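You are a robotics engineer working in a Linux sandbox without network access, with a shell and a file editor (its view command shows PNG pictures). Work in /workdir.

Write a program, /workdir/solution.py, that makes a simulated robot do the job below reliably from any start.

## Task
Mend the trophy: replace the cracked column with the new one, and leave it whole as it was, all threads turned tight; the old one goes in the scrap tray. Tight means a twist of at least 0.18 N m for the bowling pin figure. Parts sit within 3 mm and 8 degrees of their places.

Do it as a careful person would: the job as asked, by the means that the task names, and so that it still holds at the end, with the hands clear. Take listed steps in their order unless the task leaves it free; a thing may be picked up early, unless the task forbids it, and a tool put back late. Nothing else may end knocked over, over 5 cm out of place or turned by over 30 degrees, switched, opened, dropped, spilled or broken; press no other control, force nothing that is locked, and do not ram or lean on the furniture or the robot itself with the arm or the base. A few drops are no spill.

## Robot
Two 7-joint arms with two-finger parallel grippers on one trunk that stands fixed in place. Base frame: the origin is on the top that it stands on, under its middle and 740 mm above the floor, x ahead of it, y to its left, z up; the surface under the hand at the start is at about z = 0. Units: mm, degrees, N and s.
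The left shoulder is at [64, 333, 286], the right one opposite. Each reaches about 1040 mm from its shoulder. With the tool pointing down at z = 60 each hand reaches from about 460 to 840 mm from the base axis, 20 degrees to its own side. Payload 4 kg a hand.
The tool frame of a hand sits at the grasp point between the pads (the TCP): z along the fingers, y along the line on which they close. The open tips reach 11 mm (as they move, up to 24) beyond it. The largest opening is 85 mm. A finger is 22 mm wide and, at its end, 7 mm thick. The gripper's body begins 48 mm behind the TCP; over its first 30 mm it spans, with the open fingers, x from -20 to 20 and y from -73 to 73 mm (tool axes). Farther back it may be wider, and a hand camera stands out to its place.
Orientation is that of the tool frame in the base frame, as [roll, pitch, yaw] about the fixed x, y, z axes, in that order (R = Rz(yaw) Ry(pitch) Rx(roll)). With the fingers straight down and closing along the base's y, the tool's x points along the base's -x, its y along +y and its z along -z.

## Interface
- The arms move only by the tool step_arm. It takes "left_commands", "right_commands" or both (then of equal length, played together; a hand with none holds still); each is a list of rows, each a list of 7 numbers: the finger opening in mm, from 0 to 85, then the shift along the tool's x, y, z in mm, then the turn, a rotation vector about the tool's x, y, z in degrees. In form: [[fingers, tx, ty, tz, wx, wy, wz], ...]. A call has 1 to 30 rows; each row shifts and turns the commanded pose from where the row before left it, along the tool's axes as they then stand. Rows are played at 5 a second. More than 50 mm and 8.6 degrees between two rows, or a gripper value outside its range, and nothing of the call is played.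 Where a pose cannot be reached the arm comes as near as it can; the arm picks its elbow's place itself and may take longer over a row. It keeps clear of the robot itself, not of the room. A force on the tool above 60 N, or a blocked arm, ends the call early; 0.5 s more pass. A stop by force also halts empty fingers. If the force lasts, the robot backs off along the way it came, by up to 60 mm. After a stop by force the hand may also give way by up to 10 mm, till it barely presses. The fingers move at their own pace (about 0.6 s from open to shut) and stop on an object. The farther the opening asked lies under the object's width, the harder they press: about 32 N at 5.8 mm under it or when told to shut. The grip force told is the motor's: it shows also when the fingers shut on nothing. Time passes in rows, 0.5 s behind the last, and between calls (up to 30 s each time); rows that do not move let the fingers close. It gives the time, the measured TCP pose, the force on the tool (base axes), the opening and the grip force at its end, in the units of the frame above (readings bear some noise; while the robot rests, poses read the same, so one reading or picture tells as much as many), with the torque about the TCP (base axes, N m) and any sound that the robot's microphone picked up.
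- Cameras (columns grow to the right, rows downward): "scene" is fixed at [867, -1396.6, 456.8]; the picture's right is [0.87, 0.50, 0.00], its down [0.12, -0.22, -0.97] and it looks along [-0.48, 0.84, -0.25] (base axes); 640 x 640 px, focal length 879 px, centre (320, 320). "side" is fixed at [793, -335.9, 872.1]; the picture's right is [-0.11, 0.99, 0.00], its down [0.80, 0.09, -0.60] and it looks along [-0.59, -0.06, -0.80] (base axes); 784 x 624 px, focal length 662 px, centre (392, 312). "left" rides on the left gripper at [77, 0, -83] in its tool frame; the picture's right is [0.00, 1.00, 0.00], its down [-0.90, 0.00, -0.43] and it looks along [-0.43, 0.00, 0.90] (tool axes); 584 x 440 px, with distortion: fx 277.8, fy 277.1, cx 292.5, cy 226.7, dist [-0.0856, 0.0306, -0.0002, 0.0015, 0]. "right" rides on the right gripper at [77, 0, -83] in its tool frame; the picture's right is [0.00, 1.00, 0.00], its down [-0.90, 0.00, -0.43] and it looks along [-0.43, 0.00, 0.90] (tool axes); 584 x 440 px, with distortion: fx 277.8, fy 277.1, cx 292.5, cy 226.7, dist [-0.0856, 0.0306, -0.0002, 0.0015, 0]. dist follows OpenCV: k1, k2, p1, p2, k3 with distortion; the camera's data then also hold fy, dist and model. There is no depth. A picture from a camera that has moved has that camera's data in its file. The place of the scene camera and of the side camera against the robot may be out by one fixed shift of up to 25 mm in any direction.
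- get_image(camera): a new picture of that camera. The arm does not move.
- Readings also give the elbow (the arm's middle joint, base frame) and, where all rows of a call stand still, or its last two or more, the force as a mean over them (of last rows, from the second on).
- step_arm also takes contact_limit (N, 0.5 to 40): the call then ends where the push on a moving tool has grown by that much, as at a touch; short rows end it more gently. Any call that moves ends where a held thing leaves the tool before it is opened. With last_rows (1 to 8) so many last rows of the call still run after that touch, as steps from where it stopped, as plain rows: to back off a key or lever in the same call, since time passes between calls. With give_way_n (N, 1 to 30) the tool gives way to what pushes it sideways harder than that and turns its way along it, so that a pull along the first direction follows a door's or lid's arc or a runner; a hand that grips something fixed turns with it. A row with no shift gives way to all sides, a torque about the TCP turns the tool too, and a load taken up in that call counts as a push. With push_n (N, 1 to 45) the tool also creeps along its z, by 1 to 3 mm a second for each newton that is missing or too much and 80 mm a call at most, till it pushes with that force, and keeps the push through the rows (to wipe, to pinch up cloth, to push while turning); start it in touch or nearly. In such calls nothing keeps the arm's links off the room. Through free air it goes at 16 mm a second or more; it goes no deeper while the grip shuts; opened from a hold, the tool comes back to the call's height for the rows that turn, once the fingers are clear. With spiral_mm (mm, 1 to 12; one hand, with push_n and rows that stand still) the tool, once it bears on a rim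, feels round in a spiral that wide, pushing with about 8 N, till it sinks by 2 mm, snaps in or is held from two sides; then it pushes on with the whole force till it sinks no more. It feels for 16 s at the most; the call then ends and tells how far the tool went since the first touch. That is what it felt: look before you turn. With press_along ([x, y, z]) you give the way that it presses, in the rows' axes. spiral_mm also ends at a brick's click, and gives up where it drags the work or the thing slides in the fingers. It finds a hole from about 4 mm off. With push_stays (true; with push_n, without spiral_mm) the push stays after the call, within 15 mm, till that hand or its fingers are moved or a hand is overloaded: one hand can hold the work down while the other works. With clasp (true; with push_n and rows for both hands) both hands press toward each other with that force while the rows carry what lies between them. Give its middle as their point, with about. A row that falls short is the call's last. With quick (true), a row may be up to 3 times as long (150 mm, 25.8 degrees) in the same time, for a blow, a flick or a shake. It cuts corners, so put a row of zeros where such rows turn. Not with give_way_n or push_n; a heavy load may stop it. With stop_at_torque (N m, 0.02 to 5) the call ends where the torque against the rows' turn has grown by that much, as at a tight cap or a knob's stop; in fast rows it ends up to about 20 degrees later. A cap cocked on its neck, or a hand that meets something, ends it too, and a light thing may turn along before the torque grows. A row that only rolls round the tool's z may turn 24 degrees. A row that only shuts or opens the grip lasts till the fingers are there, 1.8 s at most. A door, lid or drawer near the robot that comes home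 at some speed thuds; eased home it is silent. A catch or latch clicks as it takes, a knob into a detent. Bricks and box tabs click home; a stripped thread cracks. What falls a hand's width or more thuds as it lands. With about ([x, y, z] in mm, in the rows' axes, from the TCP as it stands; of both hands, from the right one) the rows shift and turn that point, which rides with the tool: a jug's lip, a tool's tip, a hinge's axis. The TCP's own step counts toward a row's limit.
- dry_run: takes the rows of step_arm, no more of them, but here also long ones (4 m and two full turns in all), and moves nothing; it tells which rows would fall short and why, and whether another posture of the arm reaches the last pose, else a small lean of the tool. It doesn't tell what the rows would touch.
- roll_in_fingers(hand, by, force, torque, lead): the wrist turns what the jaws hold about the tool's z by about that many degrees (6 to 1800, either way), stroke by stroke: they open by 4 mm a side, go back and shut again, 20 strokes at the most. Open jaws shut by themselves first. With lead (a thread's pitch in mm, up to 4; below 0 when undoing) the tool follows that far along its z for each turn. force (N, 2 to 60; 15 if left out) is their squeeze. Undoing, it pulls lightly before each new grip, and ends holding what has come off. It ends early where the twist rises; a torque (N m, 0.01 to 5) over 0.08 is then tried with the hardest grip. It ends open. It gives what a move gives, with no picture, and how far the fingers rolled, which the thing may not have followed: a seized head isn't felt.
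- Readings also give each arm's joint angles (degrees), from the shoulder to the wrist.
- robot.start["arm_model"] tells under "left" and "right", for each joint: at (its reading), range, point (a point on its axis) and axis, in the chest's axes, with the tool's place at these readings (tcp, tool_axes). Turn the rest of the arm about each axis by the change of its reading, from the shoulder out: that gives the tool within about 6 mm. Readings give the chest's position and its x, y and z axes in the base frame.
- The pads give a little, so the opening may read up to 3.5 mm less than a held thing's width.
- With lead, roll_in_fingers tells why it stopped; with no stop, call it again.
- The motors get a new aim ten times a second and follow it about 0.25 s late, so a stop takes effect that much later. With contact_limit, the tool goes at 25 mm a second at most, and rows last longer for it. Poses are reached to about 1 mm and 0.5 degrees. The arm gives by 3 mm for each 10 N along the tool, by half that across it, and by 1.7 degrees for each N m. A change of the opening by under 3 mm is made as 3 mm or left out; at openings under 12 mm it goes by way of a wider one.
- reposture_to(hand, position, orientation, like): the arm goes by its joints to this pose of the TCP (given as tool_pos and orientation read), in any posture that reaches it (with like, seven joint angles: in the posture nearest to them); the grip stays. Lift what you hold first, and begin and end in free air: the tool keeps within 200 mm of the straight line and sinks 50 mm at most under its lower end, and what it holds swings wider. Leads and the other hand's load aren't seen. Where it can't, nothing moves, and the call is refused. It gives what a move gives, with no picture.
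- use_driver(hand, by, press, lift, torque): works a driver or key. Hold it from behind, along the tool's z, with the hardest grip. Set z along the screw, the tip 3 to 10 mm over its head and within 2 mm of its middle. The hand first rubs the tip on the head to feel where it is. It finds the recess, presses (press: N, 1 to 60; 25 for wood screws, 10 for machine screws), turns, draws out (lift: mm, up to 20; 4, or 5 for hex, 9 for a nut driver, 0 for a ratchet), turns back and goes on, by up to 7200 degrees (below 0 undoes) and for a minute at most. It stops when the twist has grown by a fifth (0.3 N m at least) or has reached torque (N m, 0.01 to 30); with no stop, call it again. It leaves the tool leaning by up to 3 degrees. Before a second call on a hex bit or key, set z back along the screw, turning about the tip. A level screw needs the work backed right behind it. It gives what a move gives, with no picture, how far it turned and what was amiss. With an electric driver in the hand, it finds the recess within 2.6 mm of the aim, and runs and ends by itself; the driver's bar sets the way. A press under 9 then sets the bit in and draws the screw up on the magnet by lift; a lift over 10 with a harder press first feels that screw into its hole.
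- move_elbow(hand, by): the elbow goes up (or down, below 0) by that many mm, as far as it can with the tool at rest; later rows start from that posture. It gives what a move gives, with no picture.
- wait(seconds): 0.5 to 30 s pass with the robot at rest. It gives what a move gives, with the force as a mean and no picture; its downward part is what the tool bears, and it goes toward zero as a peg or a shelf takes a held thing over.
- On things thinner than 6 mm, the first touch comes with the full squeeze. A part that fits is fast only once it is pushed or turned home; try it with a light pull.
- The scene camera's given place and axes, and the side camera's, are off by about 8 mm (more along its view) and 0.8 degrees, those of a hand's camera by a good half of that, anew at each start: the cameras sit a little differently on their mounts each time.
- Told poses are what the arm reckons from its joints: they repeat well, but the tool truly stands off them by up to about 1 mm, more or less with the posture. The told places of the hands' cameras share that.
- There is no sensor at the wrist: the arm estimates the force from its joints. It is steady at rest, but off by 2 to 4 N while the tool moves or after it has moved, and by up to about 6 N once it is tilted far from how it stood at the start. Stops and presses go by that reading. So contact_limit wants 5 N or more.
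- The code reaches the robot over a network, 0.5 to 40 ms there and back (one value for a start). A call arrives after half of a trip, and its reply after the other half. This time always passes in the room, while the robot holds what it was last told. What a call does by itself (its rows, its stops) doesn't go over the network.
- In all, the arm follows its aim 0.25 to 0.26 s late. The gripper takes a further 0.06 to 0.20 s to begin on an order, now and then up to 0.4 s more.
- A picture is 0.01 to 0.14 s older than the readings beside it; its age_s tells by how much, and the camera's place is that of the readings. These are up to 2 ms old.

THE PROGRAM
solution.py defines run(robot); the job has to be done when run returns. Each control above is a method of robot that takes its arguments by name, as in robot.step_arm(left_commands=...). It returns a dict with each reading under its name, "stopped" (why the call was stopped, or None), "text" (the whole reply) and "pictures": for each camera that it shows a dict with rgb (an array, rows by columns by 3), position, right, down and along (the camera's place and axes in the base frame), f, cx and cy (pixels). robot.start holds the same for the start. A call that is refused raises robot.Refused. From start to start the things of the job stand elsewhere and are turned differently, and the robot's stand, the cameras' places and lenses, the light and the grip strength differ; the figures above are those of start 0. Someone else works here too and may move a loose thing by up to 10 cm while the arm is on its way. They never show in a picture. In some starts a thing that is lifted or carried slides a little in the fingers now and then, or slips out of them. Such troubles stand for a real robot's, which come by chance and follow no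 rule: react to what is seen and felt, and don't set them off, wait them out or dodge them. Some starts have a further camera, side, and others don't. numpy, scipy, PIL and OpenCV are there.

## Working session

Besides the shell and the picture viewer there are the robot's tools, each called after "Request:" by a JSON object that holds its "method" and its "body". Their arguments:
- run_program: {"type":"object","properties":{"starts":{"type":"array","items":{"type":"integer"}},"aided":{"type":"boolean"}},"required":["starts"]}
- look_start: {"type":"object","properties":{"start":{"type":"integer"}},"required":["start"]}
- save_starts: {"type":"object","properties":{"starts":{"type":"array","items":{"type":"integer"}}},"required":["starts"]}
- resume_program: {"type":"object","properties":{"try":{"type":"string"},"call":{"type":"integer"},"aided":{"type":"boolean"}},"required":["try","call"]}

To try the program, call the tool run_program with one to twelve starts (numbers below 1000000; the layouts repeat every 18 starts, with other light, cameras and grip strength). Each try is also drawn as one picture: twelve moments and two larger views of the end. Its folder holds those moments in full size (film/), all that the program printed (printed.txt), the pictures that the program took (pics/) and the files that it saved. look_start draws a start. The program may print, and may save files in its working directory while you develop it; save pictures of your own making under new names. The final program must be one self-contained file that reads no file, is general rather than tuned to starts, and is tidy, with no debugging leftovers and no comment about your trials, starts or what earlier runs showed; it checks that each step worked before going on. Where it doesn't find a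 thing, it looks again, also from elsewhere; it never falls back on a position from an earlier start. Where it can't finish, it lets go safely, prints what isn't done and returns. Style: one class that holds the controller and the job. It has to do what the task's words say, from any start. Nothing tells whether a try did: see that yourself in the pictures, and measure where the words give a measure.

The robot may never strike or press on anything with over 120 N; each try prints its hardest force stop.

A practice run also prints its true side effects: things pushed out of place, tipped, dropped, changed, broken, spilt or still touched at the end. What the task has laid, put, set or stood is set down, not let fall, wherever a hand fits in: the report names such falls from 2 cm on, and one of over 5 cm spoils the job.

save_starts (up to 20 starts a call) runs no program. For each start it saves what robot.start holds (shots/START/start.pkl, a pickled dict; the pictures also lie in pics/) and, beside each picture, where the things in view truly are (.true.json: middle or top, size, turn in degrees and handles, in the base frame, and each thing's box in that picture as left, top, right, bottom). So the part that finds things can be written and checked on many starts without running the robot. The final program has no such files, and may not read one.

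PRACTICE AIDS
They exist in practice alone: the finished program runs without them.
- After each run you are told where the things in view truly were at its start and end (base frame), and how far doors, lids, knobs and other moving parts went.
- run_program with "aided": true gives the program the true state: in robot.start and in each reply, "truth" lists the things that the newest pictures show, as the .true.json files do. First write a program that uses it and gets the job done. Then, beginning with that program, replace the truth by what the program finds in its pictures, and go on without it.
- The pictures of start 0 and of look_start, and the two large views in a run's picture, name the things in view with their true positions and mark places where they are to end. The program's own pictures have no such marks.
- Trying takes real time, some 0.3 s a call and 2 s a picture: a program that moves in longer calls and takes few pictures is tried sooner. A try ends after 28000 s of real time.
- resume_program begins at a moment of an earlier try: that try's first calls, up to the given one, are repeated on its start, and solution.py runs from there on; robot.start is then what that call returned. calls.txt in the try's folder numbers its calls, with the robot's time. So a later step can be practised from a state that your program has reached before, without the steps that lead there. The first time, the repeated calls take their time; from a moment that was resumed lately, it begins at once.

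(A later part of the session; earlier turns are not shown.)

```bash
cd /workdir; cat parts/10_head.py parts/20_body.py parts/30_things.py
```

```text
"""Mend the bowling trophy: swap its cracked column for the new one.

The figure is unscrewed; figure, riser and tier are lifted off the rod and set aside; the cracked
column goes into the scrap tray; the new column, tier and riser go over the rod, and the figure is
screwed tight.

Units are mm, degrees, N and N m. A pose is a 4 x 4 matrix in the base frame; a thing's own frame
sits in the middle of its foot. A hand's *state* is (bearing, radius, height, spin, tilt): its TCP in
cylinder coordinates round its own arm, the heading of its camera side against that bearing, and
the lean of its fingers toward the camera side.
"""
import heapq
from collections import Counter, namedtuple
from contextlib import suppress
from itertools import product

import cv2
import numpy as np
from scipy.spatial.transform import Rotation

HANDS = ("left", "right")
UP = np.array([0.0, 0.0, 1.0])

# ------------------------------------------------------------------------------------- geometry


def frame(position=(0, 0, 0), yaw=0.0, pitch=0.0, roll=0.0):
    """Pose, or array of poses, from a position and angles about the fixed x, y, z axes."""
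    angles = np.stack(np.broadcast_arrays(roll, pitch, yaw), -1)
    shape = np.broadcast_shapes(angles.shape[:-1], np.shape(position)[:-1])
    pose = np.broadcast_to(np.eye(4), shape + (4, 4)).copy()
    turn = Rotation.from_euler("xyz", angles.reshape(-1, 3), degrees=True).as_matrix()
    pose[..., :3, :3] = turn.reshape(angles.shape[:-1] + (3, 3))
    pose[..., :3, 3] = position
    return pose


def nudge(step):
    """Pose from a shift and a rotation vector."""
    pose = np.eye(4)
    pose[:3, :3] = Rotation.from_rotvec(step[3:], degrees=True).as_matrix()
    pose[:3, 3] = step[:3]
    return pose


def step_between(a, b):
    """Shift and rotation vector that lead from pose a to pose b, in the axes of a."""
    change = np.linalg.inv(a) @ b
    turn = Rotation.from_matrix(change[..., :3, :3]).as_rotvec(degrees=True)
    return np.concatenate([change[..., :3, 3], turn], -1)


def apply(pose, points):
    return np.asarray(points, float) @ np.swapaxes(pose[..., :3, :3], -1, -2) + pose[..., None, :3, 3]


def shifted(pose, shift):
    pose = pose.copy()
    pose[..., :3, 3] += shift
    return pose


def dot(a, b):
    return np.einsum("...i,...i", a, b)


def length(vectors):
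    return np.sqrt(dot(vectors, vectors))


def wrap(angle, period=360):
    return (angle + period / 2) % period - period / 2


def heading(vector):
    return np.degrees(np.arctan2(vector[..., 1], vector[..., 0]))


def direction(angle):
    angle = np.radians(angle)
    return np.stack([np.cos(angle), np.sin(angle), 0 * angle], -1)


def lean(pose):
    """Angle between a thing's axis and the vertical."""
    return np.degrees(np.arccos(np.clip(pose[2, 2], -1, 1)))


def grid(*axes):
    return np.stack(np.meshgrid(*axes, indexing="ij"), -1).reshape(-1, len(axes)).astype(float)


def chain(start, end, radius, count):
    """Balls (x, y, z, radius) along a line, or along each of an array of lines."""
    centres = np.moveaxis(np.linspace(np.asarray(start, float), np.asarray(end, float), count), 0, -2)
    return np.concatenate([centres, np.full(centres.shape[:-1] + (1,), float(radius))], -1)


def carried(pose, balls):
    centres = apply(pose, balls[:, :3])
    return np.concatenate([centres, np.broadcast_to(balls[:, 3:], centres.shape[:-1] + (1,))], -1)


def gap_between(a, b):
    """Least distance between two sets of balls, for each leading index."""
    squares = (a[..., :3] ** 2).sum(-1)[..., :, None] + (b[..., :3] ** 2).sum(-1)[..., None, :]
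    squares = squares - 2 * a[..., :3] @ np.swapaxes(b[..., :3], -1, -2)
    return (np.sqrt(np.maximum(squares, 0)) - a[..., :, None, 3] - b[..., None, :, 3]).min((-1, -2))


def block_distance(points, pose, half, is_round):
    """Signed distance of points from a box, or from a cylinder round the pose's z."""
    local = np.abs((points - pose[:3, 3]) @ pose[:3, :3])
    if is_round:
        excess = np.stack([np.hypot(local[..., 0], local[..., 1]) - half[0], local[..., 2] - half[2]], -1)
    else:
        excess = local - half
    return length(np.maximum(excess, 0)) + np.minimum(excess.max(-1), 0)


# ------------------------------------------------------------------------------------ the robot

UPPER_ARM, FOREARM, WRIST_TO_TCP = 420.8, 314.3, 309.5
SPIN_LIMIT = 130            # beyond this the arm swings its elbow to spare the last joint
ROBOT_MARGIN = 16           # the arm refuses to come nearer to the robot itself
WALL_MARGIN = 35

MAST = np.vstack([[[0, 0, 15, 52], [0, 0, 65, 45]], chain([40, 0, 112], [-80, 0, 112], 30, 5),
                  chain([0, 0, 130], [-155, 0, 690], 21, 24), chain([-155, 0, 690], [-150, 0, 850], 26, 6),
                  chain([-110, -50, 845], [-110, 50, 845], 55, 3)])
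HAND_BODY = np.vstack([chain([0, 0, -250], [0, 0, -105], 42, 5), chain([52, -30, -150], [52, 30, -150], 20, 3),
                       [[55, 0, -100, 14], [80, 0, -90, 21], [-48, 0, -100, 24]],
                       chain([0, -45, -72], [0, 45, -72], 24, 4)])


def finger_reach(opening):
    """How far the finger tips stand beyond the TCP at an opening."""
    return 11 + np.sqrt(57.15 ** 2 - (opening / 2 - 5) ** 2) - 43.1


def hand_balls(opening):
    tip, side = finger_reach(opening), opening / 2
    finger = [[x, side + 4, tip - z, 5] for x in (-6, 6) for z in (5, 14, 23)]
    finger += [[0, side + 11, tip - 38, 15], [0, side / 2 + 34, tip - 58, 17]]
    return np.vstack([HAND_BODY, finger, np.array(finger) * [1, -1, 1, 1]])


def pedestal_balls(shoulder):
    return np.vstack([chain(shoulder * [1, 1, 0] + 20 * UP, shoulder - 45 * UP, 47, 7), [[*shoulder, 50]]])


def arm_balls(shoulder, elbow, wrist, bearing):
    """The moving links: first two balls of the shoulder, then the upper arm, elbow, forearm and wrist."""
    across = direction(bearing + 90)
    return np.concatenate([chain(shoulder - 24 * across, shoulder + 24 * across, 48, 2),
                           chain(shoulder + (elbow - shoulder) / 8, elbow, 48, 8),
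                           chain(elbow - 25 * across, elbow + 25 * across, 48, 2),
                           chain(elbow + (wrist - elbow) / 6, wrist, 43, 6),
                           chain(wrist - 25 * across, wrist + 25 * across, 38, 2)], -2)


def posture(shoulder, poses):
    """Elbow-up posture for tool poses: the arm's balls, its elbow, its joints, and the degrees they can spare."""
    wrist = poses[..., :3, 3] - WRIST_TO_TCP * poses[..., :3, 2]
    out = wrist - shoulder
    bearing, span = heading(out), length(out)

    def corner(a, b, c):
        return np.degrees(np.arccos(np.clip((a * a + b * b - c * c) / (2 * a * b), -1, 1)))

    bend = 180 - corner(UPPER_ARM, FOREARM, span)
    rise = np.degrees(np.arccos(out[..., 2] / span)) - corner(UPPER_ARM, span, FOREARM)
    elbow = shoulder + UPPER_ARM * frame(yaw=bearing, pitch=rise)[..., :3, 2]
    turn = np.swapaxes(frame(yaw=bearing, pitch=rise + bend)[..., :3, :3], -1, -2) @ poses[..., :3, :3] * [-1, -1, 1]
    twist = heading(turn[..., :2, 2])
    flex = np.degrees(np.arccos(np.clip(turn[..., 2, 2], -1, 1)))
    roll = heading(turn[..., 2, :2] * [-1, 1])
    spare = np.min([165 - abs(bearing), (bend - 12) / 2, 3 * (143 - bend), 110 - abs(twist), flex - 15, 114 - flex,
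                    2 * (SPIN_LIMIT + 3 - abs(roll))], 0)
    joints = np.stack([bearing, rise, 0 * rise, bend, -twist, flex, -roll], -1)
    return arm_balls(shoulder, elbow, wrist, bearing), elbow, joints, spare


# ----------------------------------------------------------------------------------- the things

ROD_TOP, ROD_SHOULDER, RING_TOP, TRAY_FLOOR = 173.0, 155.7, 42.0, 4.0
THREAD_PITCH, THREAD_TURNS = 1.0, 6.0
TIGHT, TWIST_DOUBT = 0.18, 0.13     # the twist asked for, and how far one reading of it may be out
STIFF, STUCK = 0.14, 0.35           # twists that call for short strokes, and that end a long one
PRESS = 1.5                 # the hand sinks by this for a stroke, to keep the base from turning along
TOUCH = 6                   # the least push that the arm feels for sure

# name: (width where it is gripped, height)
PARTS = {"figure": (27.0, 92.0), "riser": (40.0, 28.0), "tier": (56.0, 16.0),
         "cracked column": (42.0, 75.0), "new column": (42.0, 75.0)}
SEATS = {"figure": 161.0, "riser": 133.0, "tier": 117.0, "cracked column": RING_TOP, "new column": RING_TOP}
WHOLE = ["new column", "tier", "riser", "figure"]      # what the rod is to bear, from below

# name: the turn about its axis after which a thing that is not round looks the same again
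PERIODS = {"leaflet": 360, "tray": 180, "base": 90, "tier": 90}
# name: the leans at which a round part may come to rest
RESTS = {"figure": [0, 98], "riser": [0, 90, 121, 180], "cracked column": [0, 90], "new column": [0, 90]}
RIGHTING_LEAN = 40          # the riser rights itself when it is let go at this lean

LEAFLET_BOARD = frame([0, -96, 0], roll=-30)

# name: [(pose of a block's middle, half sizes, round or not)]
BLOCKS = {
    "base": [(frame([0, 0, 17]), (52.5, 52.5, 17), False), (frame([0, 0, 38]), (27, 27, 4), True),
             (frame([0, 0, 104]), (3, 3, 69), True)],
    "tray": [(frame([0, 0, 17.5]), (70, 60, 17.5), False)],
    "leaflet": [(LEAFLET_BOARD @ frame([0, 55, 153]), (210, 55, 153), False)],
    "figure": [(frame([0, 0, 46]), (17, 17, 46), True)],
    "riser": [(frame([0, 0, 14]), (20, 20, 14), True)],
    "tier": [(frame([0, 0, 8]), (28, 28, 8), False)],
    "cracked column": [(frame([0, 0, 37.5]), (22, 22, 37.5), True)],
    "new column": [(frame([0, 0, 37.5]), (22, 22, 37.5), True)],
}


def load_balls(name):
    """Balls that cover a part."""
    _, (radius, _, half_height), is_round = BLOCKS[name][0]
    if is_round:
        inset = min(radius / 2, half_height)
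        return chain([0, 0, inset], [0, 0, 2 * half_height - inset], radius + 2, 4)
    return np.c_[grid([-19, 0, 19], [-19, 0, 19], [half_height]), np.full(9, 13)]


def symmetries(name):
    """The turns about its axis that leave a thing as it is."""
    return frame(yaw=np.arange(0, 360, PERIODS.get(name, 15)))


def opening_for(name):
    return PARTS[name][0] + 18


def grips_deep(name, tilt):
    """The rod must pass the palm, so a column is held deep only by a hand that leans enough."""
    return not name.endswith("column") or abs(tilt) >= 30


def upright_grasp(name, tilt):
    """Pose of the tool in a part's frame, tilted from the part's axis, with the camera toward the part's x."""
    if name == "figure":
        height, inset = (38, 7) if tilt else (42, 15.4)
    elif name.endswith("column"):
        height, inset = (56, 15) if grips_deep(name, tilt) else (70.5, 7)
    else:
        height, inset = np.interp(abs(tilt), [0, 40, 70, 110], [10, 16, 16, 10]), 7
    return frame([0, 0, height], 0, -tilt, 180) @ frame([0, 0, inset - finger_reach(PARTS[name][0])])


Hold = namedtuple("Hold", "hand grasp merit")
Plan = namedtuple("Plan", "hand grasp place where")
```

```bash
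cd /workdir; cat parts/50_control.py
```

```text
class Setback(RuntimeError):
    """A step went wrong in a way that may be made good by looking again and trying anew."""


class TrophyMender:
    """Drives both arms, keeps track of the things on the table, and does the job."""

    def __init__(self, robot):
        self.robot = robot
        self.reading = robot.start
        self.random = np.random.default_rng(0)
        chest = np.array(robot.start["chest position"])
        self.shoulder, self.first_joint_sense = {}, {}
        for hand in HANDS:
            model = robot.start["arm_model"][hand]
            self.shoulder[hand] = chest + [*model["point"][0][:2], model["point"][1][2]]
            self.first_joint_sense[hand] = np.sign(model["axis"][0][2])
        self.opening = dict.fromkeys(HANDS, 85.0)
        self.aim = {hand: self.tool(hand) for hand in HANDS}     # the commanded poses
        self.fixtures = np.vstack([MAST] + [pedestal_balls(self.shoulder[hand]) for hand in HANDS])
        self.stack = ["cracked column", "tier", "riser", "figure"]      # what is on the rod
        self.things = {name: frame([0, 0, SEATS[name] if name in self.stack else 0]) for name in BLOCKS}
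        self.load = {}              # hand: (name, pose of the part in the tool frame)
        self.lost = set(BLOCKS) - set(self.stack)       # things that have to be searched for
        self.unseated = set()       # parts that have fallen or jammed, and are to be set down anew
        self.wall = None            # (normal toward the robot, offset)
        self.table = None
        self.mount = {}             # hand: correction to the told pose of its camera
        self.working = HANDS[0]     # the hand that was used last
        self.turns_out = 0.0        # how far the figure has been turned off its seat
        self.tight = True

    # --------------------------------------------------------------------------------- readings

    def call(self, control, **arguments):
        try:
            reply = getattr(self.robot, control)(**arguments)
        except self.robot.Refused as refusal:
            raise Setback(f"{control} was refused ({refusal})") from refusal
        if "clock" in reply:
            self.reading = reply
        return reply

    def sense(self, hand, name):
        return np.array(self.reading[f"{hand}_{name}"])

    def tool(self, hand):
        return frame(self.sense(hand, "tool_pos"), *self.sense(hand, "orientation")[::-1])

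    @staticmethod
    def other(hand):
        return HANDS[1 - HANDS.index(hand)]

    def poses_of(self, hand, states):
        bearing, radius, height, spin, tilt = np.moveaxis(np.asarray(states, float), -1, 0)
        position = self.shoulder[hand] * [1, 1, 0] + direction(bearing) * radius[..., None] + height[..., None] * UP
        return frame(position, bearing + spin, -tilt, 180)

    def states_of(self, hand, poses):
        out = poses[..., :3, 3] - self.shoulder[hand] * [1, 1, 0]
        yaw = heading(poses[..., :3, 1]) + 90
        tilt = np.degrees(np.arctan2(poses[..., 2, 0], -poses[..., 2, 2]))
        return np.stack([heading(out), length(out[..., :2]), out[..., 2], wrap(yaw - heading(out)), tilt], -1)

    def state(self, hand):
        """The hand's state, with its spin counted the way that its last joint is wound."""
        state = self.states_of(hand, self.tool(hand))
        wound = self.first_joint_sense[hand] * self.sense(hand, "joint angles")[6]
        state[3] = wound + wrap(state[3] - wound)
        return state

    # -------------------------------------------------------------------------------- clearance

    def balls_now(self, hand):
        tool, shoulder = self.tool(hand), self.shoulder[hand]
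        bearing = self.first_joint_sense[hand] * self.sense(hand, "joint angles")[0]
        arm = arm_balls(shoulder, self.sense(hand, "elbow"), tool[:3, 3] - WRIST_TO_TCP * tool[:3, 2], bearing)
        return np.vstack([arm, carried(tool, hand_balls(self.opening[hand]))])

    def balls_at(self, hand, poses):
        return np.concatenate([posture(self.shoulder[hand], poses)[0], carried(poses, hand_balls(85))], -2)

    def standing(self):
        """The poses of the things that are neither lifted nor lost."""
        gone = [name for name, _ in self.load.values()] + [part for name in self.lost for part in self.group(name)]
        return {name: pose for name, pose in self.things.items() if name not in gone}

    def room(self, balls, skip=()):
        """Least distance from the things on the table, for each set of balls."""
        least = np.full(balls.shape[:-2], np.inf)
        for name, pose in self.standing().items():
            if name not in skip:
                for middle, half, is_round in BLOCKS[name]:
                    distance = block_distance(balls[..., :3], pose @ middle, np.array(half), is_round)
                    least = np.minimum(least, (distance - balls[..., 3]).min(-1))
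        return least

    def slack(self, hand, poses, opening=85.0, load=None, skip=(), avoid=None, margin=5.0):
        """How much a hand can spare at each pose: in reach, from the robot, the wall and the things.

        The other arm counts as it stands, unless `avoid` gives the balls to take in its stead.
        """
        shoulder = self.shoulder[hand]
        arm, _, _, spare = posture(shoulder, poses)
        gripper = carried(poses, hand_balls(85))
        end = carried(poses, hand_balls(opening))
        spare = np.where((end[..., 2] - end[..., 3]).min(-1) < 0, -1, 2 * spare)
        if load is not None:
            held = carried(poses @ load[1], load_balls(load[0]))
            end, gripper = np.concatenate([end, held], -2), np.concatenate([gripper, held], -2)
        avoid = self.balls_now(self.other(hand)) if avoid is None else avoid
        fixed = np.vstack([MAST, pedestal_balls(self.shoulder[self.other(hand)]), avoid])
        moving = np.concatenate([arm, gripper], -2)
        robot = np.min([gap_between(moving, fixed), gap_between(gripper, pedestal_balls(shoulder)),
                        gap_between(gripper, arm[..., :8, :])], 0)
        least = [spare, robot - ROBOT_MARGIN, self.room(end, skip) - margin, self.room(arm[..., 10:, :]) - 25]
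        if self.wall is not None:
            normal, offset = self.wall
            least.append((moving[..., :3] @ normal - offset - moving[..., 3]).min(-1) - WALL_MARGIN)
        return np.min(least, 0)

    # ----------------------------------------------------------------------------------- motion

    def rows(self, hand, poses):
        steps = step_between(np.concatenate([self.aim[hand][None], poses[:-1]]), poses)
        return np.c_[np.full(len(steps), self.opening[hand]), steps].tolist()

    def play(self, hand, rows, **limits):
        """Play rows; returns why they were stopped, or None."""
        for first in range(0, len(rows), 30):
            stopped = self.call("step_arm", **{f"{hand}_commands": rows[first:first + 30]}, **limits)["stopped"]
            self.follow(hand, rows[first:first + 30], stopped)
            if hand in self.load and ("left the tool" in (stopped or "") or self.sense(hand, "finger_gap") < 8.5):
                self.note_slip(hand)
            if stopped:
                return stopped
        return None

    def note_slip(self, hand):
        """The load has fallen, and may have knocked away whatever stood loose below."""
        name, held = self.load.pop(hand)
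        self.things[name] = self.tool(hand) @ held
        self.lose(name)
        self.unseated.add(name)
        self.lost |= {other for other, pose in self.things.items() if other not in self.stack + ["base", "leaflet"]
                      and length((pose - self.things[name])[:2, 3]) < 150}
        self.set_fingers(hand, opening_for(name))
        raise Setback(f"the {name} has slipped out of the {hand} hand")

    def lose(self, name):
        self.stack = [part for part in self.stack if part != name]
        self.lost.add(name)

    def follow(self, hand, rows, stopped):
        """Keep count of the commanded pose. Each move ends a little off it, so readings are only blended in."""
        aim = self.aim[hand]
        for row in rows:
            aim = aim @ nudge(np.array(row[1:]))
        if stopped or self.miss(hand, aim) > 3:
            self.aim[hand] = self.tool(hand)
        elif np.any(np.array(rows)[:, 1:]):
            self.aim[hand] = aim @ nudge(0.25 * step_between(aim, self.tool(hand)))

    def miss(self, hand, pose):
        """How far the hand is from a pose; a degree counts as 3 mm."""
        step = step_between(self.tool(hand), pose)
        return max(length(step[:3]), 3 * length(step[3:]))

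    def slide(self, hand, pose, pace=25.0, **limits):
        """Go straight to a pose, by `pace` mm a row; returns why the move was stopped, or None."""
        start = self.aim[hand]
        step = step_between(start, pose)
        count = int(max(length(step[:3]) / pace, length(step[3:]) / 8)) + 1
        poses = np.array([start @ nudge(step * (row + 1) / count) for row in range(count)])
        stopped = self.play(hand, self.rows(hand, poses), **limits)
        if not stopped and self.miss(hand, pose) > 6:
            raise Setback(f"the {hand} hand fell short of its aim")
        return stopped

    def settle(self, hand, pose):
        if length(step_between(self.aim[hand], pose) * [1, 1, 0.5, 2, 2, 1]) > 0.7:
            self.slide(hand, pose)

    def set_fingers(self, hand, opening):
        self.opening[hand] = float(opening)
        self.play(hand, [[self.opening[hand], 0, 0, 0, 0, 0, 0]])

    def sample_leg(self, hand, a, b, pace):
        """States from a (left out) to b, about `pace` mm of any part of the hand apart."""
        change = abs(b - a)
        sweep = np.radians(change[0]) * (max(a[1], b[1]) + 100) + length(change[1:3]) + 1.7 * change[3] + 4 * change[4]
        return np.linspace(a, b, int(sweep / pace) + 2)[1:]

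    def route(self, hand, goal, tries):
        """States of a free way to the goal, or None; later tries keep farther off and use more way points."""
        start, load = self.state(hand), self.load.get(hand)
        opening = PARTS[load[0]][0] if load else self.opening[hand]

        def slack(states):
            return self.slack(hand, self.poses_of(hand, states), opening, load, margin=22) - 4 - 5 * (tries % 3)

        def effort(a, b):
            change = abs(b - a)
            return 30 + max(np.hypot(np.radians(change[0]) * (a[1] + b[1]) / 2, length(change[1:3])),
                            4 * change[3], 5 * change[4]) + change[2] / 4

        nodes = []
        for height in max(start[2], goal[2]) + np.array([0, 40, 90, 150, 220, 300]):
            for state in (start, goal, (start + goal) / 2):
                nodes += [[*state[:2], height, *state[3:]], [state[0], np.clip(state[1], 300, 560), height, *state[3:]]]
            nodes += [[*start[:2], height, *goal[3:]], [*goal[:2], height, *start[3:]]]
        low, high = min(start[0], goal[0]) - 40, max(start[0], goal[0]) + 40
        nodes = np.vstack([nodes, self.random.uniform([low, 200, 150, -120, -25], [high, 650, 560, 120, 25],
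                                                      (120 * (1 + tries), 5))])
        nodes = np.vstack([start, goal, nodes[slack(nodes) >= 0]])
        floor = np.minimum(slack(nodes), 1) - 1.5
        queue, came_from = [(0.0, 0.0, 0, 0)], {}
        for _ in range(2500):
            if not queue:
                break
            _, cost, node, parent = heapq.heappop(queue)
            if node in came_from:
                continue
            if node != parent:
                leg = self.sample_leg(hand, nodes[parent], nodes[node], 15)
                ramp = np.arange(1, len(leg) + 1)
                allowed = np.minimum(np.minimum(floor[parent] + 0.3 * ramp, floor[node] + 0.3 * ramp[::-1] - 0.3), -0.5)
                if (slack(leg) < allowed).any():
                    continue
            came_from[node] = parent
            if node == 1:
                way = [1]
                while way[0] != 0:
                    way.insert(0, came_from[way[0]])
                return nodes[way]
            for onward in range(1, len(nodes)):
                if onward not in came_from:
                    so_far = cost + effort(nodes[node], nodes[onward])
                    heapq.heappush(queue, (so_far + 1.5 * effort(nodes[onward], goal), so_far, onward, node))
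        return None

    def leg_poses(self, hand, a, b, pace):
        """One pose for each row of a leg, eased in and out."""
        dense = self.poses_of(hand, np.linspace(a, b, 41))
        steps = step_between(dense[:-1], dense[1:])
        rows = 40 * max(length(steps[:, :3]).max() / pace, length(steps[:, 3:]).max() / 8.0)
        speeds = np.r_[0.5, np.ones(max(int(np.ceil(rows)) - 1, 0)), 0.5]
        return self.poses_of(hand, a + np.outer(np.cumsum(speeds) / speeds.sum(), b - a))

    def travel(self, hand, pose):
        """Bring the hand to a pose in free air, round whatever is in the way."""
        goal = self.states_of(hand, pose)
        pose = self.poses_of(hand, goal)
        for tries in range(6):
            way = self.route(hand, goal, tries)
            if way is None:
                continue
            pace = 30 if hand in self.load else 45
            poses = np.concatenate([self.leg_poses(hand, a, b, pace) for a, b in zip(way[:-1], way[1:])])
            coarse = poses[::-1][::len(poses) // 30 + 1][::-1]
            if "fall short" in self.call("dry_run", **{f"{hand}_commands": self.rows(hand, coarse)})["text"]:
                self.raise_elbow(hand)
                continue
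            stopped = self.play(hand, self.rows(hand, poses))
            if stopped:
                raise Setback(f"the {hand} hand was stopped on its way ({stopped})")
            if self.miss(hand, pose) < 6:
                self.raise_elbow(hand)
                return
        raise Setback(f"the {hand} hand finds no free way")

    def raise_elbow(self, hand):
        """Bring an elbow that has swung aside back to where the plans expect it."""
        elbow = posture(self.shoulder[hand], self.tool(hand))[1]
        if length(elbow - self.sense(hand, "elbow")) > 90:
            self.call("move_elbow", hand=hand, by=float(elbow[2] - self.sense(hand, "elbow")[2] + 10))

    def untwist(self, hand):
        """Bring an arm whose hand is high in free air into the posture that the plans expect."""
        if abs(self.sense(hand, "joint angles")[2]) > 20:
            joints = posture(self.shoulder[hand], self.tool(hand))[2]
            joints[::2] *= self.first_joint_sense[hand]
            with suppress(Setback):
                self.call("reposture_to", hand=hand, position=self.sense(hand, "tool_pos").tolist(),
                          orientation=self.sense(hand, "orientation").tolist(), like=joints.tolist())
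            self.aim[hand] = self.tool(hand)

    def make_way(self, hand, poses):
        """Park the other arm clear of this hand at the given poses, and of the way between them."""
        idle = self.other(hand)
        states = self.states_of(hand, poses)
        states = np.vstack([self.sample_leg(hand, a, b, 120) for a, b in zip(np.vstack([self.state(hand), states]), states)])
        swept = self.balls_at(hand, self.poses_of(hand, np.vstack([states, states + [0, 0, 100, 0, 0]]))).reshape(-1, 4)
        exact = self.balls_at(hand, poses).reshape(-1, 4)

        def merit(balls):
            return np.minimum(gap_between(balls, exact), 30) * 4 + np.minimum(gap_between(balls[..., 5:, :], swept), 70)

        spots = grid(np.arange(-150, 151, 15), [260, 400, 520], [400, 560], [0], [0])
        spots = spots[self.slack(idle, self.poses_of(idle, spots), margin=40) > 5]
        merits = np.array([merit(balls) for balls in self.balls_at(idle, self.poses_of(idle, spots))])
        gain = merits - merit(self.balls_now(idle))
        order = np.argsort(0.1 * abs(spots[:, 0] - self.state(idle)[0]) - gain)
        for best in order[gain[order] > 20][:8]:
            if self.route(idle, spots[best], 0) is not None:
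                self.travel(idle, self.poses_of(idle, spots[best]))
                break
```

```bash
cd /workdir; cat parts/70_plan.py
```

```text
    # --------------------------------------------------------------------------------- planning

    def seat(self, name):
        raised = THREAD_PITCH * min(self.turns_out, THREAD_TURNS) * (name == "figure")
        return self.things["base"] @ frame([0, 0, SEATS[name] + raised])

    @staticmethod
    def clearing_height(name, on_rod):
        """How far the hand must rise from a part's place before it may go sideways, with the part or without."""
        return max(ROD_TOP - SEATS[name] + 28 if on_rod else 0, 90 if name == "figure" else 65)

    def reach_merit(self, hand, name, places, grasp, where):
        """How well the hand can hold a part at each of some places, and rise from there."""
        skip = [name] + {"rod": ["base"] + self.stack, "tray": ["tray"]}.get(where, [])
        avoid = None if where == "spot" else MAST[:1]
        load = None if where == "aside" else (name, np.linalg.inv(grasp))
        poses = places @ grasp
        least = np.where((abs(poses[:, 2, 1]) < 0.12) & (poses[:, 2, 2] < -0.3), 22.0, -1.0)
        for height in np.array([0, 0.5, 1]) * self.clearing_height(name, where == "rod"):
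            alive = least >= 0
            slack = self.slack(hand, shifted(poses[alive], height * UP), opening_for(name), load, skip, avoid)
            least[alive] = np.minimum(least[alive], slack)
        return np.where(least < 0, -np.inf, least - abs(self.states_of(hand, poses)[:, 3]) / 40)

    def holds(self, name, places, where):
        """The ways to hold a part at one of some places; for a round part, the best for each hand and tilt."""
        holds = []
        for steepest in (65 if lean(places[0]) > 45 else 5 if name == "figure" else 45, 65):
            tilts = [tilt for tilt in range(-180, 180, 10) if abs(abs(tilt) - lean(places[0])) < steepest]
            for hand, tilt in product(HANDS, tilts):
                merits = self.reach_merit(hand, name, places, upright_grasp(name, tilt), where)
                merits += 25 * grips_deep(name, tilt) + 3 * (hand == self.working) - abs(tilt) / 4 - max(tilt, 0) / 8
                for index in np.argsort(-merits)[:4 if name == "tier" else 1]:
                    if merits[index] > -np.inf:
                        turn = heading(places[0, :3, :3].T @ places[index, :3, 0])
                        holds.append(Hold(hand, frame(yaw=turn) @ upright_grasp(name, tilt), merits[index]))
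            if holds:
                break
        return sorted(holds, key=lambda hold: -hold.merit)

    def picks(self, name):
        return self.holds(name, self.things[name] @ symmetries(name), self.where(name))

    def end_places(self, name, target):
        """The places that will do for a part on the rod or in the tray, and what speaks against each."""
        if target == "rod":
            places = self.seat(name) @ symmetries(name)
            return places, (25.0 if name == "tier" else 8.0) * (np.arange(len(places)) > 0)
        spots = frame(grid([0, -25, 25], [0, -15, 15], [TRAY_FLOOR]))
        places = (self.things["tray"] @ spots[:, None] @ symmetries(name)).reshape(-1, 4, 4)
        return places, length(places[:, :2, 3] - self.things["tray"][:2, 3]) / 5

    def free_spots(self, name):
        """Bare places on the table for a part, the best first, and what speaks against each.

        The best are near, roomy, far from the edge, and reached without passing over other things.
        """
        start, spots = self.things[name][:3, 3] * [1, 1, 0], self.table.points
        bare = (self.table.from_things > 35) & ~(spots % 20).any(1) & (length(spots - start) > 140)
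        spots, from_edge = spots[bare], self.table.from_edge[bare]
        ways = chain(start + 20 * UP, spots + 20 * UP, 0, 9)
        room = np.minimum(self.room(ways[:, -1:], [name]), gap_between(ways[:, -1:], self.fixtures))
        passing = self.room(ways, [name, "leaflet", *self.group("base")])
        cost = length(spots - start) / 18 + np.maximum(50 - passing, 0) / 8
        cost += np.maximum(105 - room, 0) / 3 + np.maximum(170 - room, 0) / 10 + np.maximum(170 - from_edge, 0) / 7
        order = [index for index in np.argsort(cost) if room[index] > 55 and from_edge[index] > 60]
        return spots[order], cost[order]

    def plan_move(self, name, target, picks):
        """Choose the hold and the end place for taking a part to "rod", "tray" or "aside".

        Where no hold reaches both ends, the plan ends at a spot from which another can go on, with the
        part as nearly upright as the hand can turn it.
        """
        if not picks:
            raise RuntimeError(f"no hand can get at the {name}")
        options, onward_holds = [], []

        def consider(hold, places, where, costs):
            merits = hold.merit - costs + self.reach_merit(hold.hand, name, places, hold.grasp, where)
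            if merits.max() > -np.inf:
                options.append((merits.max(), Plan(hold.hand, hold.grasp, places[merits.argmax()], where)))

        if target != "aside":
            places, costs = self.end_places(name, target)
            for hold in picks:
                consider(hold, places, target, costs)
            if not options and not (onward_holds := self.holds(name, places, target)[:3]):
                raise RuntimeError(f"no hand can bring the {name} to the {target}")
        spots, spot_costs = self.free_spots(name)
        rests = sorted(RESTS.get(name, [0]) + [RIGHTING_LEAN] * (name == "riser"))
        for rest, first in product(rests, range(0, len(spots), 80)):
            if options or rest > lean(self.things[name]) + 10:
                break
            costs = spot_costs[first:first + 80]
            places = frame(spots[first:first + 80, None], np.arange(0, 360, 30)).reshape(-1, 4, 4)
            if rest:
                places = (places[:, None] @ resting(name, rest) @ symmetries(name)).reshape(-1, 4, 4)
            elif onward_holds:
                onward = [hold.merit + self.reach_merit(hold.hand, name, places, hold.grasp, "aside") for hold in onward_holds]
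                costs = costs - np.reshape(onward, (len(onward), len(costs), -1)).max((0, 2))
            for hold in picks[:4]:
                consider(hold, places, "spot", np.repeat(costs, len(places) // len(costs)))
        if not options:
            raise RuntimeError(f"there is no place to set the {name} down")
        return max(options, key=lambda option: option[0])[1]

    def screwing_range(self):
        """The hand that can turn the figure farthest in a stroke, and its lowest and highest spin there."""
        chosen = (-np.inf,)
        spins = np.arange(-SPIN_LIMIT + 5, SPIN_LIMIT, 5.0)
        for hand in HANDS:
            state = self.states_of(hand, self.seat("figure") @ upright_grasp("figure", 0))
            states = np.array([[[*state[:2], state[2] + rise, spin, 0] for spin in spins] for rise in (0, 45)])
            slack = self.slack(hand, self.poses_of(hand, states), 45, None, ["base"] + self.stack, MAST[:1]).min(0)
            for run in np.split(np.arange(len(spins)), np.flatnonzero(np.diff(slack > 2)) + 1):
                merit = spins[run[-1]] - spins[run[0]] + 3 * min(np.median(slack[run]), 25)
                if slack[run[0]] > 2 and len(run) > 8 and merit > chosen[0]:
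                    chosen = (merit, hand, spins[run[0]], spins[run[-1]])
        if len(chosen) == 1:
            raise RuntimeError("no hand can turn the figure")
        return chosen[1:]
```

```bash
cd /workdir; cat parts/80_job.py parts/90_run.py
```

```text
    # ------------------------------------------------------------------------- taking and placing

    def in_tray(self, points):
        return (abs(apply(np.linalg.inv(self.things["tray"]), points))[:, :2] < [70, 60]).all(1)

    def where(self, name):
        return "rod" if name in self.stack else "tray" if self.in_tray([self.things[name][:3, 3]])[0] else "aside"

    def rise(self, hand, height, **limits):
        return self.slide(hand, shifted(self.aim[hand], height * UP), **limits)

    def draw_back(self, hand, height):
        """Let go of what has not been lifted, and go straight up to a height as far as there is room."""
        if hand not in self.load and self.opening[hand] == 0:
            self.set_fingers(hand, np.clip(self.sense(hand, "finger_gap") + 18, 45, 85))
        rises = np.arange(20, height - self.aim[hand][2, 3], 20)
        if len(rises):
            free = np.cumprod(self.slack(hand, frame(np.outer(rises, UP)) @ self.aim[hand], skip=BLOCKS) > -3)
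            self.rise(hand, 20 * free.sum(), contact_limit=TOUCH + 4)

    def check_place(self, hand, name, expected):
        """Look at a thing, and see that it still is about where the plan has it."""
        self.look(hand, name)
        if self.lost:
            raise Setback(f"the {min(self.lost)} is not where it was")
        step = step_between(expected, self.things[name])
        if length(step[:3]) > 12 or length(step[3:]) > 12:
            raise Setback(f"the {name} has been moved")

    def reach_for(self, hand, name, grasp):
        """Bring the open hand round a part, by sight."""
        expected = self.things[name]
        height = self.clearing_height(name, name in self.stack)
        self.set_fingers(hand, opening_for(name))
        self.travel(hand, shifted(expected @ grasp, height * UP))
        self.check_place(hand, name, expected)
        self.settle(hand, shifted(self.things[name] @ grasp, height * UP))
        if self.slide(hand, self.things[name] @ grasp, contact_limit=TOUCH + 2):
            raise Setback(f"the {hand} hand touched something on its way down to the {name}")
        self.check_place(hand, name, self.things[name])
        self.settle(hand, self.things[name] @ grasp)

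    def grip(self, hand, name):
        self.set_fingers(hand, 0)
        if self.sense(hand, "finger_gap") < 5:
            self.lose(name)
        if not -5 < self.sense(hand, "finger_gap") - PARTS[name][0] < 4:
            raise Setback(f"the {name} is not squarely between the fingers")

    def lift(self, hand, name, grasp, pull=TOUCH + 4):
        """Lift the gripped part clear; where it withstands the pull, go back and return False."""
        start, height = self.aim[hand], self.clearing_height(name, name in self.stack)
        self.load[hand] = (name, np.linalg.inv(grasp))
        if self.rise(hand, 8, pace=1.6, contact_limit=pull) or self.rise(hand, height - 8, contact_limit=pull + 2):
            self.slide(hand, start, contact_limit=TOUCH + 2)
            del self.load[hand]
            return False
        if name in self.stack:
            self.stack.remove(name)
        return True

    def let_go(self, hand, name):
        self.set_fingers(hand, opening_for(name))
        self.rise(hand, self.clearing_height(name, name in self.stack))

    def holding(self, hand, place):
        """The tool's pose that brings its load to a place."""
        return place @ np.linalg.inv(self.load[hand][1])

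    def lower(self, hand, goal, beyond=5):
        """Go down to a pose and gently a little beyond; returns how far above it the hand stays."""
        if self.tool(hand)[2, 3] < goal[2, 3] + 7 or not self.slide(hand, shifted(goal, 4 * UP), contact_limit=TOUCH + 2):
            self.slide(hand, shifted(goal, -beyond * UP), pace=1.2, contact_limit=TOUCH)
        return self.tool(hand)[2, 3] - goal[2, 3]

    def thread_on(self, hand, place):
        """Let the load down the rod, feeling for the hole wherever it bears; returns how high it stays."""
        seat = place[2, 3]
        goal = self.holding(hand, place)
        for level in [level for level in (ROD_TOP, ROD_SHOULDER) if level > seat] + [seat]:
            passed = 2.5 if level == seat else -3.3
            for tries in range(4):
                step = shifted(goal, (level - seat) * UP)
                if self.tool(hand)[2, 3] - step[2, 3] < min(passed, 0) or self.lower(hand, step) < passed:
                    break
                if tries == 3:
                    return self.tool(hand)[2, 3] - goal[2, 3]
                self.play(hand, [[0] * 7] * 2, push_n=8, spiral_mm=3 + tries, press_along=(-goal[2, :3]).tolist())
                self.aim[hand] = self.tool(hand)
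                goal = shifted(goal, (self.tool(hand)[:3, 3] - goal[:3, 3]) * [1, 1, 0])
        return self.tool(hand)[2, 3] - goal[2, 3]

    def put(self, name, plan):
        """Carry the load to its place, set it down there and let go."""
        hand, anchor = plan.hand, {"rod": "base", "tray": "tray"}.get(plan.where)
        height = self.clearing_height(name, plan.where == "rod")
        place = plan.place
        self.travel(hand, shifted(self.holding(hand, place), height * UP))
        self.look_at_load(hand)
        if anchor:
            expected = self.things[anchor]
            self.check_place(hand, anchor, expected)
            place = self.things[anchor] @ np.linalg.inv(expected) @ place
        self.settle(hand, shifted(self.holding(hand, place), height * UP))
        short = self.thread_on(hand, place) if plan.where == "rod" else self.lower(hand, self.holding(hand, place), 12)
        if short > 3:
            self.rise(hand, height - short)
            raise Setback(f"something keeps the {name} {short:.0f} mm above its place")
        del self.load[hand]
        self.things[name] = place
        self.unseated.discard(name)
        if plan.where == "rod":
            self.stack.append(name)
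        self.let_go(hand, name)
        if lean(place) > 5:
            self.lose(name)
        else:
            self.check_place(hand, name, place)

    def move(self, name, target):
        """Take a part, or carry on with it, toward "rod", "tray" or "aside"."""
        if self.load:
            (hand, (_, pose)), = self.load.items()
            plan = self.plan_move(name, target, [Hold(hand, np.linalg.inv(pose), 0)])
            self.begin_with(hand, (plan.place @ plan.grasp)[None])
        else:
            self.make_room(name)
            plan = self.plan_move(name, target, self.picks(name))
            self.begin_with(plan.hand, np.array([self.things[name], plan.place]) @ plan.grasp)
            self.reach_for(plan.hand, name, plan.grasp)
            self.grip(plan.hand, name)
            if not self.lift(plan.hand, name, plan.grasp):
                raise Setback(f"the {name} did not come up")
        self.put(name, plan)

    def make_room(self, name):
        """Where no hand can get at a part, take away the loose parts next to it."""
        for other in PARTS:
            near = 0 < length((self.things[other] - self.things[name])[:2, 3]) < 150
            if near and other not in self.stack and not self.picks(name) and self.picks(other):
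                self.move(other, "aside")

    def begin_with(self, hand, poses):
        """Get a hand ready to work at some poses."""
        self.working = hand
        if hand not in self.mount:
            self.calibrate(hand)
        self.make_way(hand, poses)

    # ----------------------------------------------------------------------------------- screwing

    def over_figure(self, hand, spin):
        """The pose for turning the figure."""
        state = self.states_of(hand, self.seat("figure") @ upright_grasp("figure", 0))
        return self.poses_of(hand, [*state[:3], spin, 0])

    def roll(self, hand, turn, pace, lead=0.0, press=0.0, **limits):
        """Turn the hand left about its own axis, rising by `lead` mm a turn, after sinking by `press` mm."""
        count = int(abs(turn) / pace) + 1
        rows = [[self.opening[hand], 0, 0, -lead * turn / 360 / count, 0, 0, -turn / count]] * count
        return self.play(hand, [[self.opening[hand], 0, 0, press, 0, 0, 0]] * bool(press) + rows, **limits)

    def begin_screwing(self, hand, spin):
        self.begin_with(hand, self.over_figure(hand, spin)[None])
        self.things["figure"] = self.seat("figure")
        self.reach_for(hand, "figure", np.linalg.inv(self.seat("figure")) @ self.over_figure(hand, spin))

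    def stroke(self, hand, spin, turn):
        """Wind the open hand back to a spin, centre it by sight, grip the figure and turn it left.

        The hand presses down a little meanwhile, so that the base stays put. Returns whether it got stuck.
        """
        if self.roll(hand, spin - self.state(hand)[3], 12):
            raise Setback(f"the open {hand} hand was stopped in its turn")
        self.check_place(hand, "base", self.things["base"])
        self.settle(hand, self.over_figure(hand, spin))
        self.grip(hand, "figure")
        pace, limits = (12, {"stop_at_torque": STUCK}) if abs(turn) > 25 else (4, {})
        stopped = self.roll(hand, turn, pace, THREAD_PITCH, PRESS, **limits)
        self.turns_out = max(self.turns_out + (self.state(hand)[3] - spin) / 360, 0)
        self.things["figure"] = self.seat("figure")
        return bool(stopped)

    def release(self, hand):
        """Open the fingers after a stroke; returns the twist to the right that they held."""
        held = self.sense(hand, "moment")[2]
        self.set_fingers(hand, opening_for("figure"))
        return held - self.sense(hand, "moment")[2]

    def unscrew(self):
        """Turn the figure off its thread, in short strokes while it is stiff, and lift it."""
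        hand, low, high = self.screwing_range()
        self.begin_screwing(hand, low)
        self.tight, stiff = False, True
        for _ in range(60):
            stuck = self.stroke(hand, low, 24 if stiff else high - low)
            if self.turns_out > THREAD_TURNS + 0.2 and self.lift(hand, "figure", upright_grasp("figure", 0), TOUCH):
                return
            stiff = self.release(hand) < -STIFF or stuck
        raise RuntimeError("the figure does not come off its thread")

    def screw(self):
        """Turn the figure down its thread, in short strokes where it is stiff or nearly home, till it is surely tight."""
        hand, low, high = self.screwing_range()
        self.turns_out = min(self.turns_out, THREAD_TURNS)
        self.begin_screwing(hand, high)
        twists, stiff = [], False
        while not any(np.mean(twists[-last:]) - TWIST_DOUBT / np.sqrt(last) > TIGHT for last in range(2, len(twists) + 1)):
            if len(twists) > 100:
                raise RuntimeError("the figure does not get tight")
            to_go = 360 * (self.turns_out - 0.1)
            if stiff or to_go < 13:
                stuck = self.stroke(hand, (low + high) / 2, -13)
            else:
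                stuck = self.stroke(hand, high, -to_go / np.ceil(to_go / (high - low)))
            twists.append(self.release(hand))
            stiff = twists[-1] > STIFF or stuck
        if self.turns_out * THREAD_PITCH > 2.5:
            self.unseated.add("figure")
            raise Setback("the figure has jammed above its seat")
        self.tight = True
        self.let_go(hand, "figure")
        self.check_place(hand, "base", self.things["base"])

    # ------------------------------------------------------------------------------------ the job

    def stack_is_right(self):
        """Whether all that is on the rod may stay there."""
        skew = wrap(heading(self.things["tier"][:3, 0]) - heading(self.things["base"][:3, 0]), 90)
        askew = "tier" in self.stack and abs(skew) > 6
        return self.stack == WHOLE[:len(self.stack)] and not askew and self.unseated.isdisjoint(self.stack)

    def next_part(self):
        """The part that has to be moved next, if any."""
        if self.load:
            return self.load[self.working][0]
        if not self.stack_is_right():
            return self.stack[-1]
        if self.where("cracked column") != "tray":
            return "cracked column"
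        return WHOLE[len(self.stack)] if self.stack != WHOLE else None

    def target(self, name):
        if name == "cracked column":
            return "tray"
        return "rod" if self.stack_is_right() and self.stack + [name] == WHOLE[:len(self.stack) + 1] else "aside"

    def advance(self):
        """Do the next step that the job needs; returns False when there is none."""
        name = self.next_part()
        if self.wall is None:
            self.survey()
        elif self.lost:
            self.find_lost(min(self.lost, key=lambda name: (name in self.unseated, name)))
        elif name == "figure" and name in self.stack:
            self.unscrew()
        elif name:
            self.move(name, self.target(name))
        elif not self.tight:
            self.screw()
        elif "cracked column" in self.unseated:
            self.move("cracked column", "tray")
        else:
            return False
        return True

    def left_to_do(self):
        undone = [f"the {name} is not on the trophy" for name in WHOLE if name not in self.stack]
        undone += ["the cracked column is not in the scrap tray"] * (self.where("cracked column") != "tray")
        undone += ["the tier is askew"] * (self.stack == WHOLE and not self.stack_is_right())
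        return undone + ["the figure is not tight"] * (not self.tight)

    def withdraw(self):
        """Set down what is still held, and bring the hand clear."""
        for _ in range(3):
            with suppress(RuntimeError):
                self.draw_back(self.working, 300 if self.load else 420)
            with suppress(RuntimeError):
                if not self.load:
                    return
                self.lost.clear()
                self.move(self.next_part(), "aside")

    def mend(self):
        setbacks = Counter()
        try:
            for _ in range(60):
                try:
                    if not self.advance():
                        break
                except Setback as setback:
                    setbacks[str(setback)] += 1
                    if setbacks[str(setback)] > 6:
                        raise
                    print(f"Trying again: {setback}.")
                    with suppress(Setback):
                        self.draw_back(self.working, 300)
        except (RuntimeError, ValueError, IndexError) as trouble:
            print(f"Giving up: {trouble}.")
        self.withdraw()
        print("Not done: " + "; ".join(self.left_to_do()) + "." if self.left_to_do() else "The trophy is mended.")


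def run(robot):
    TrophyMender(robot).mend()
```

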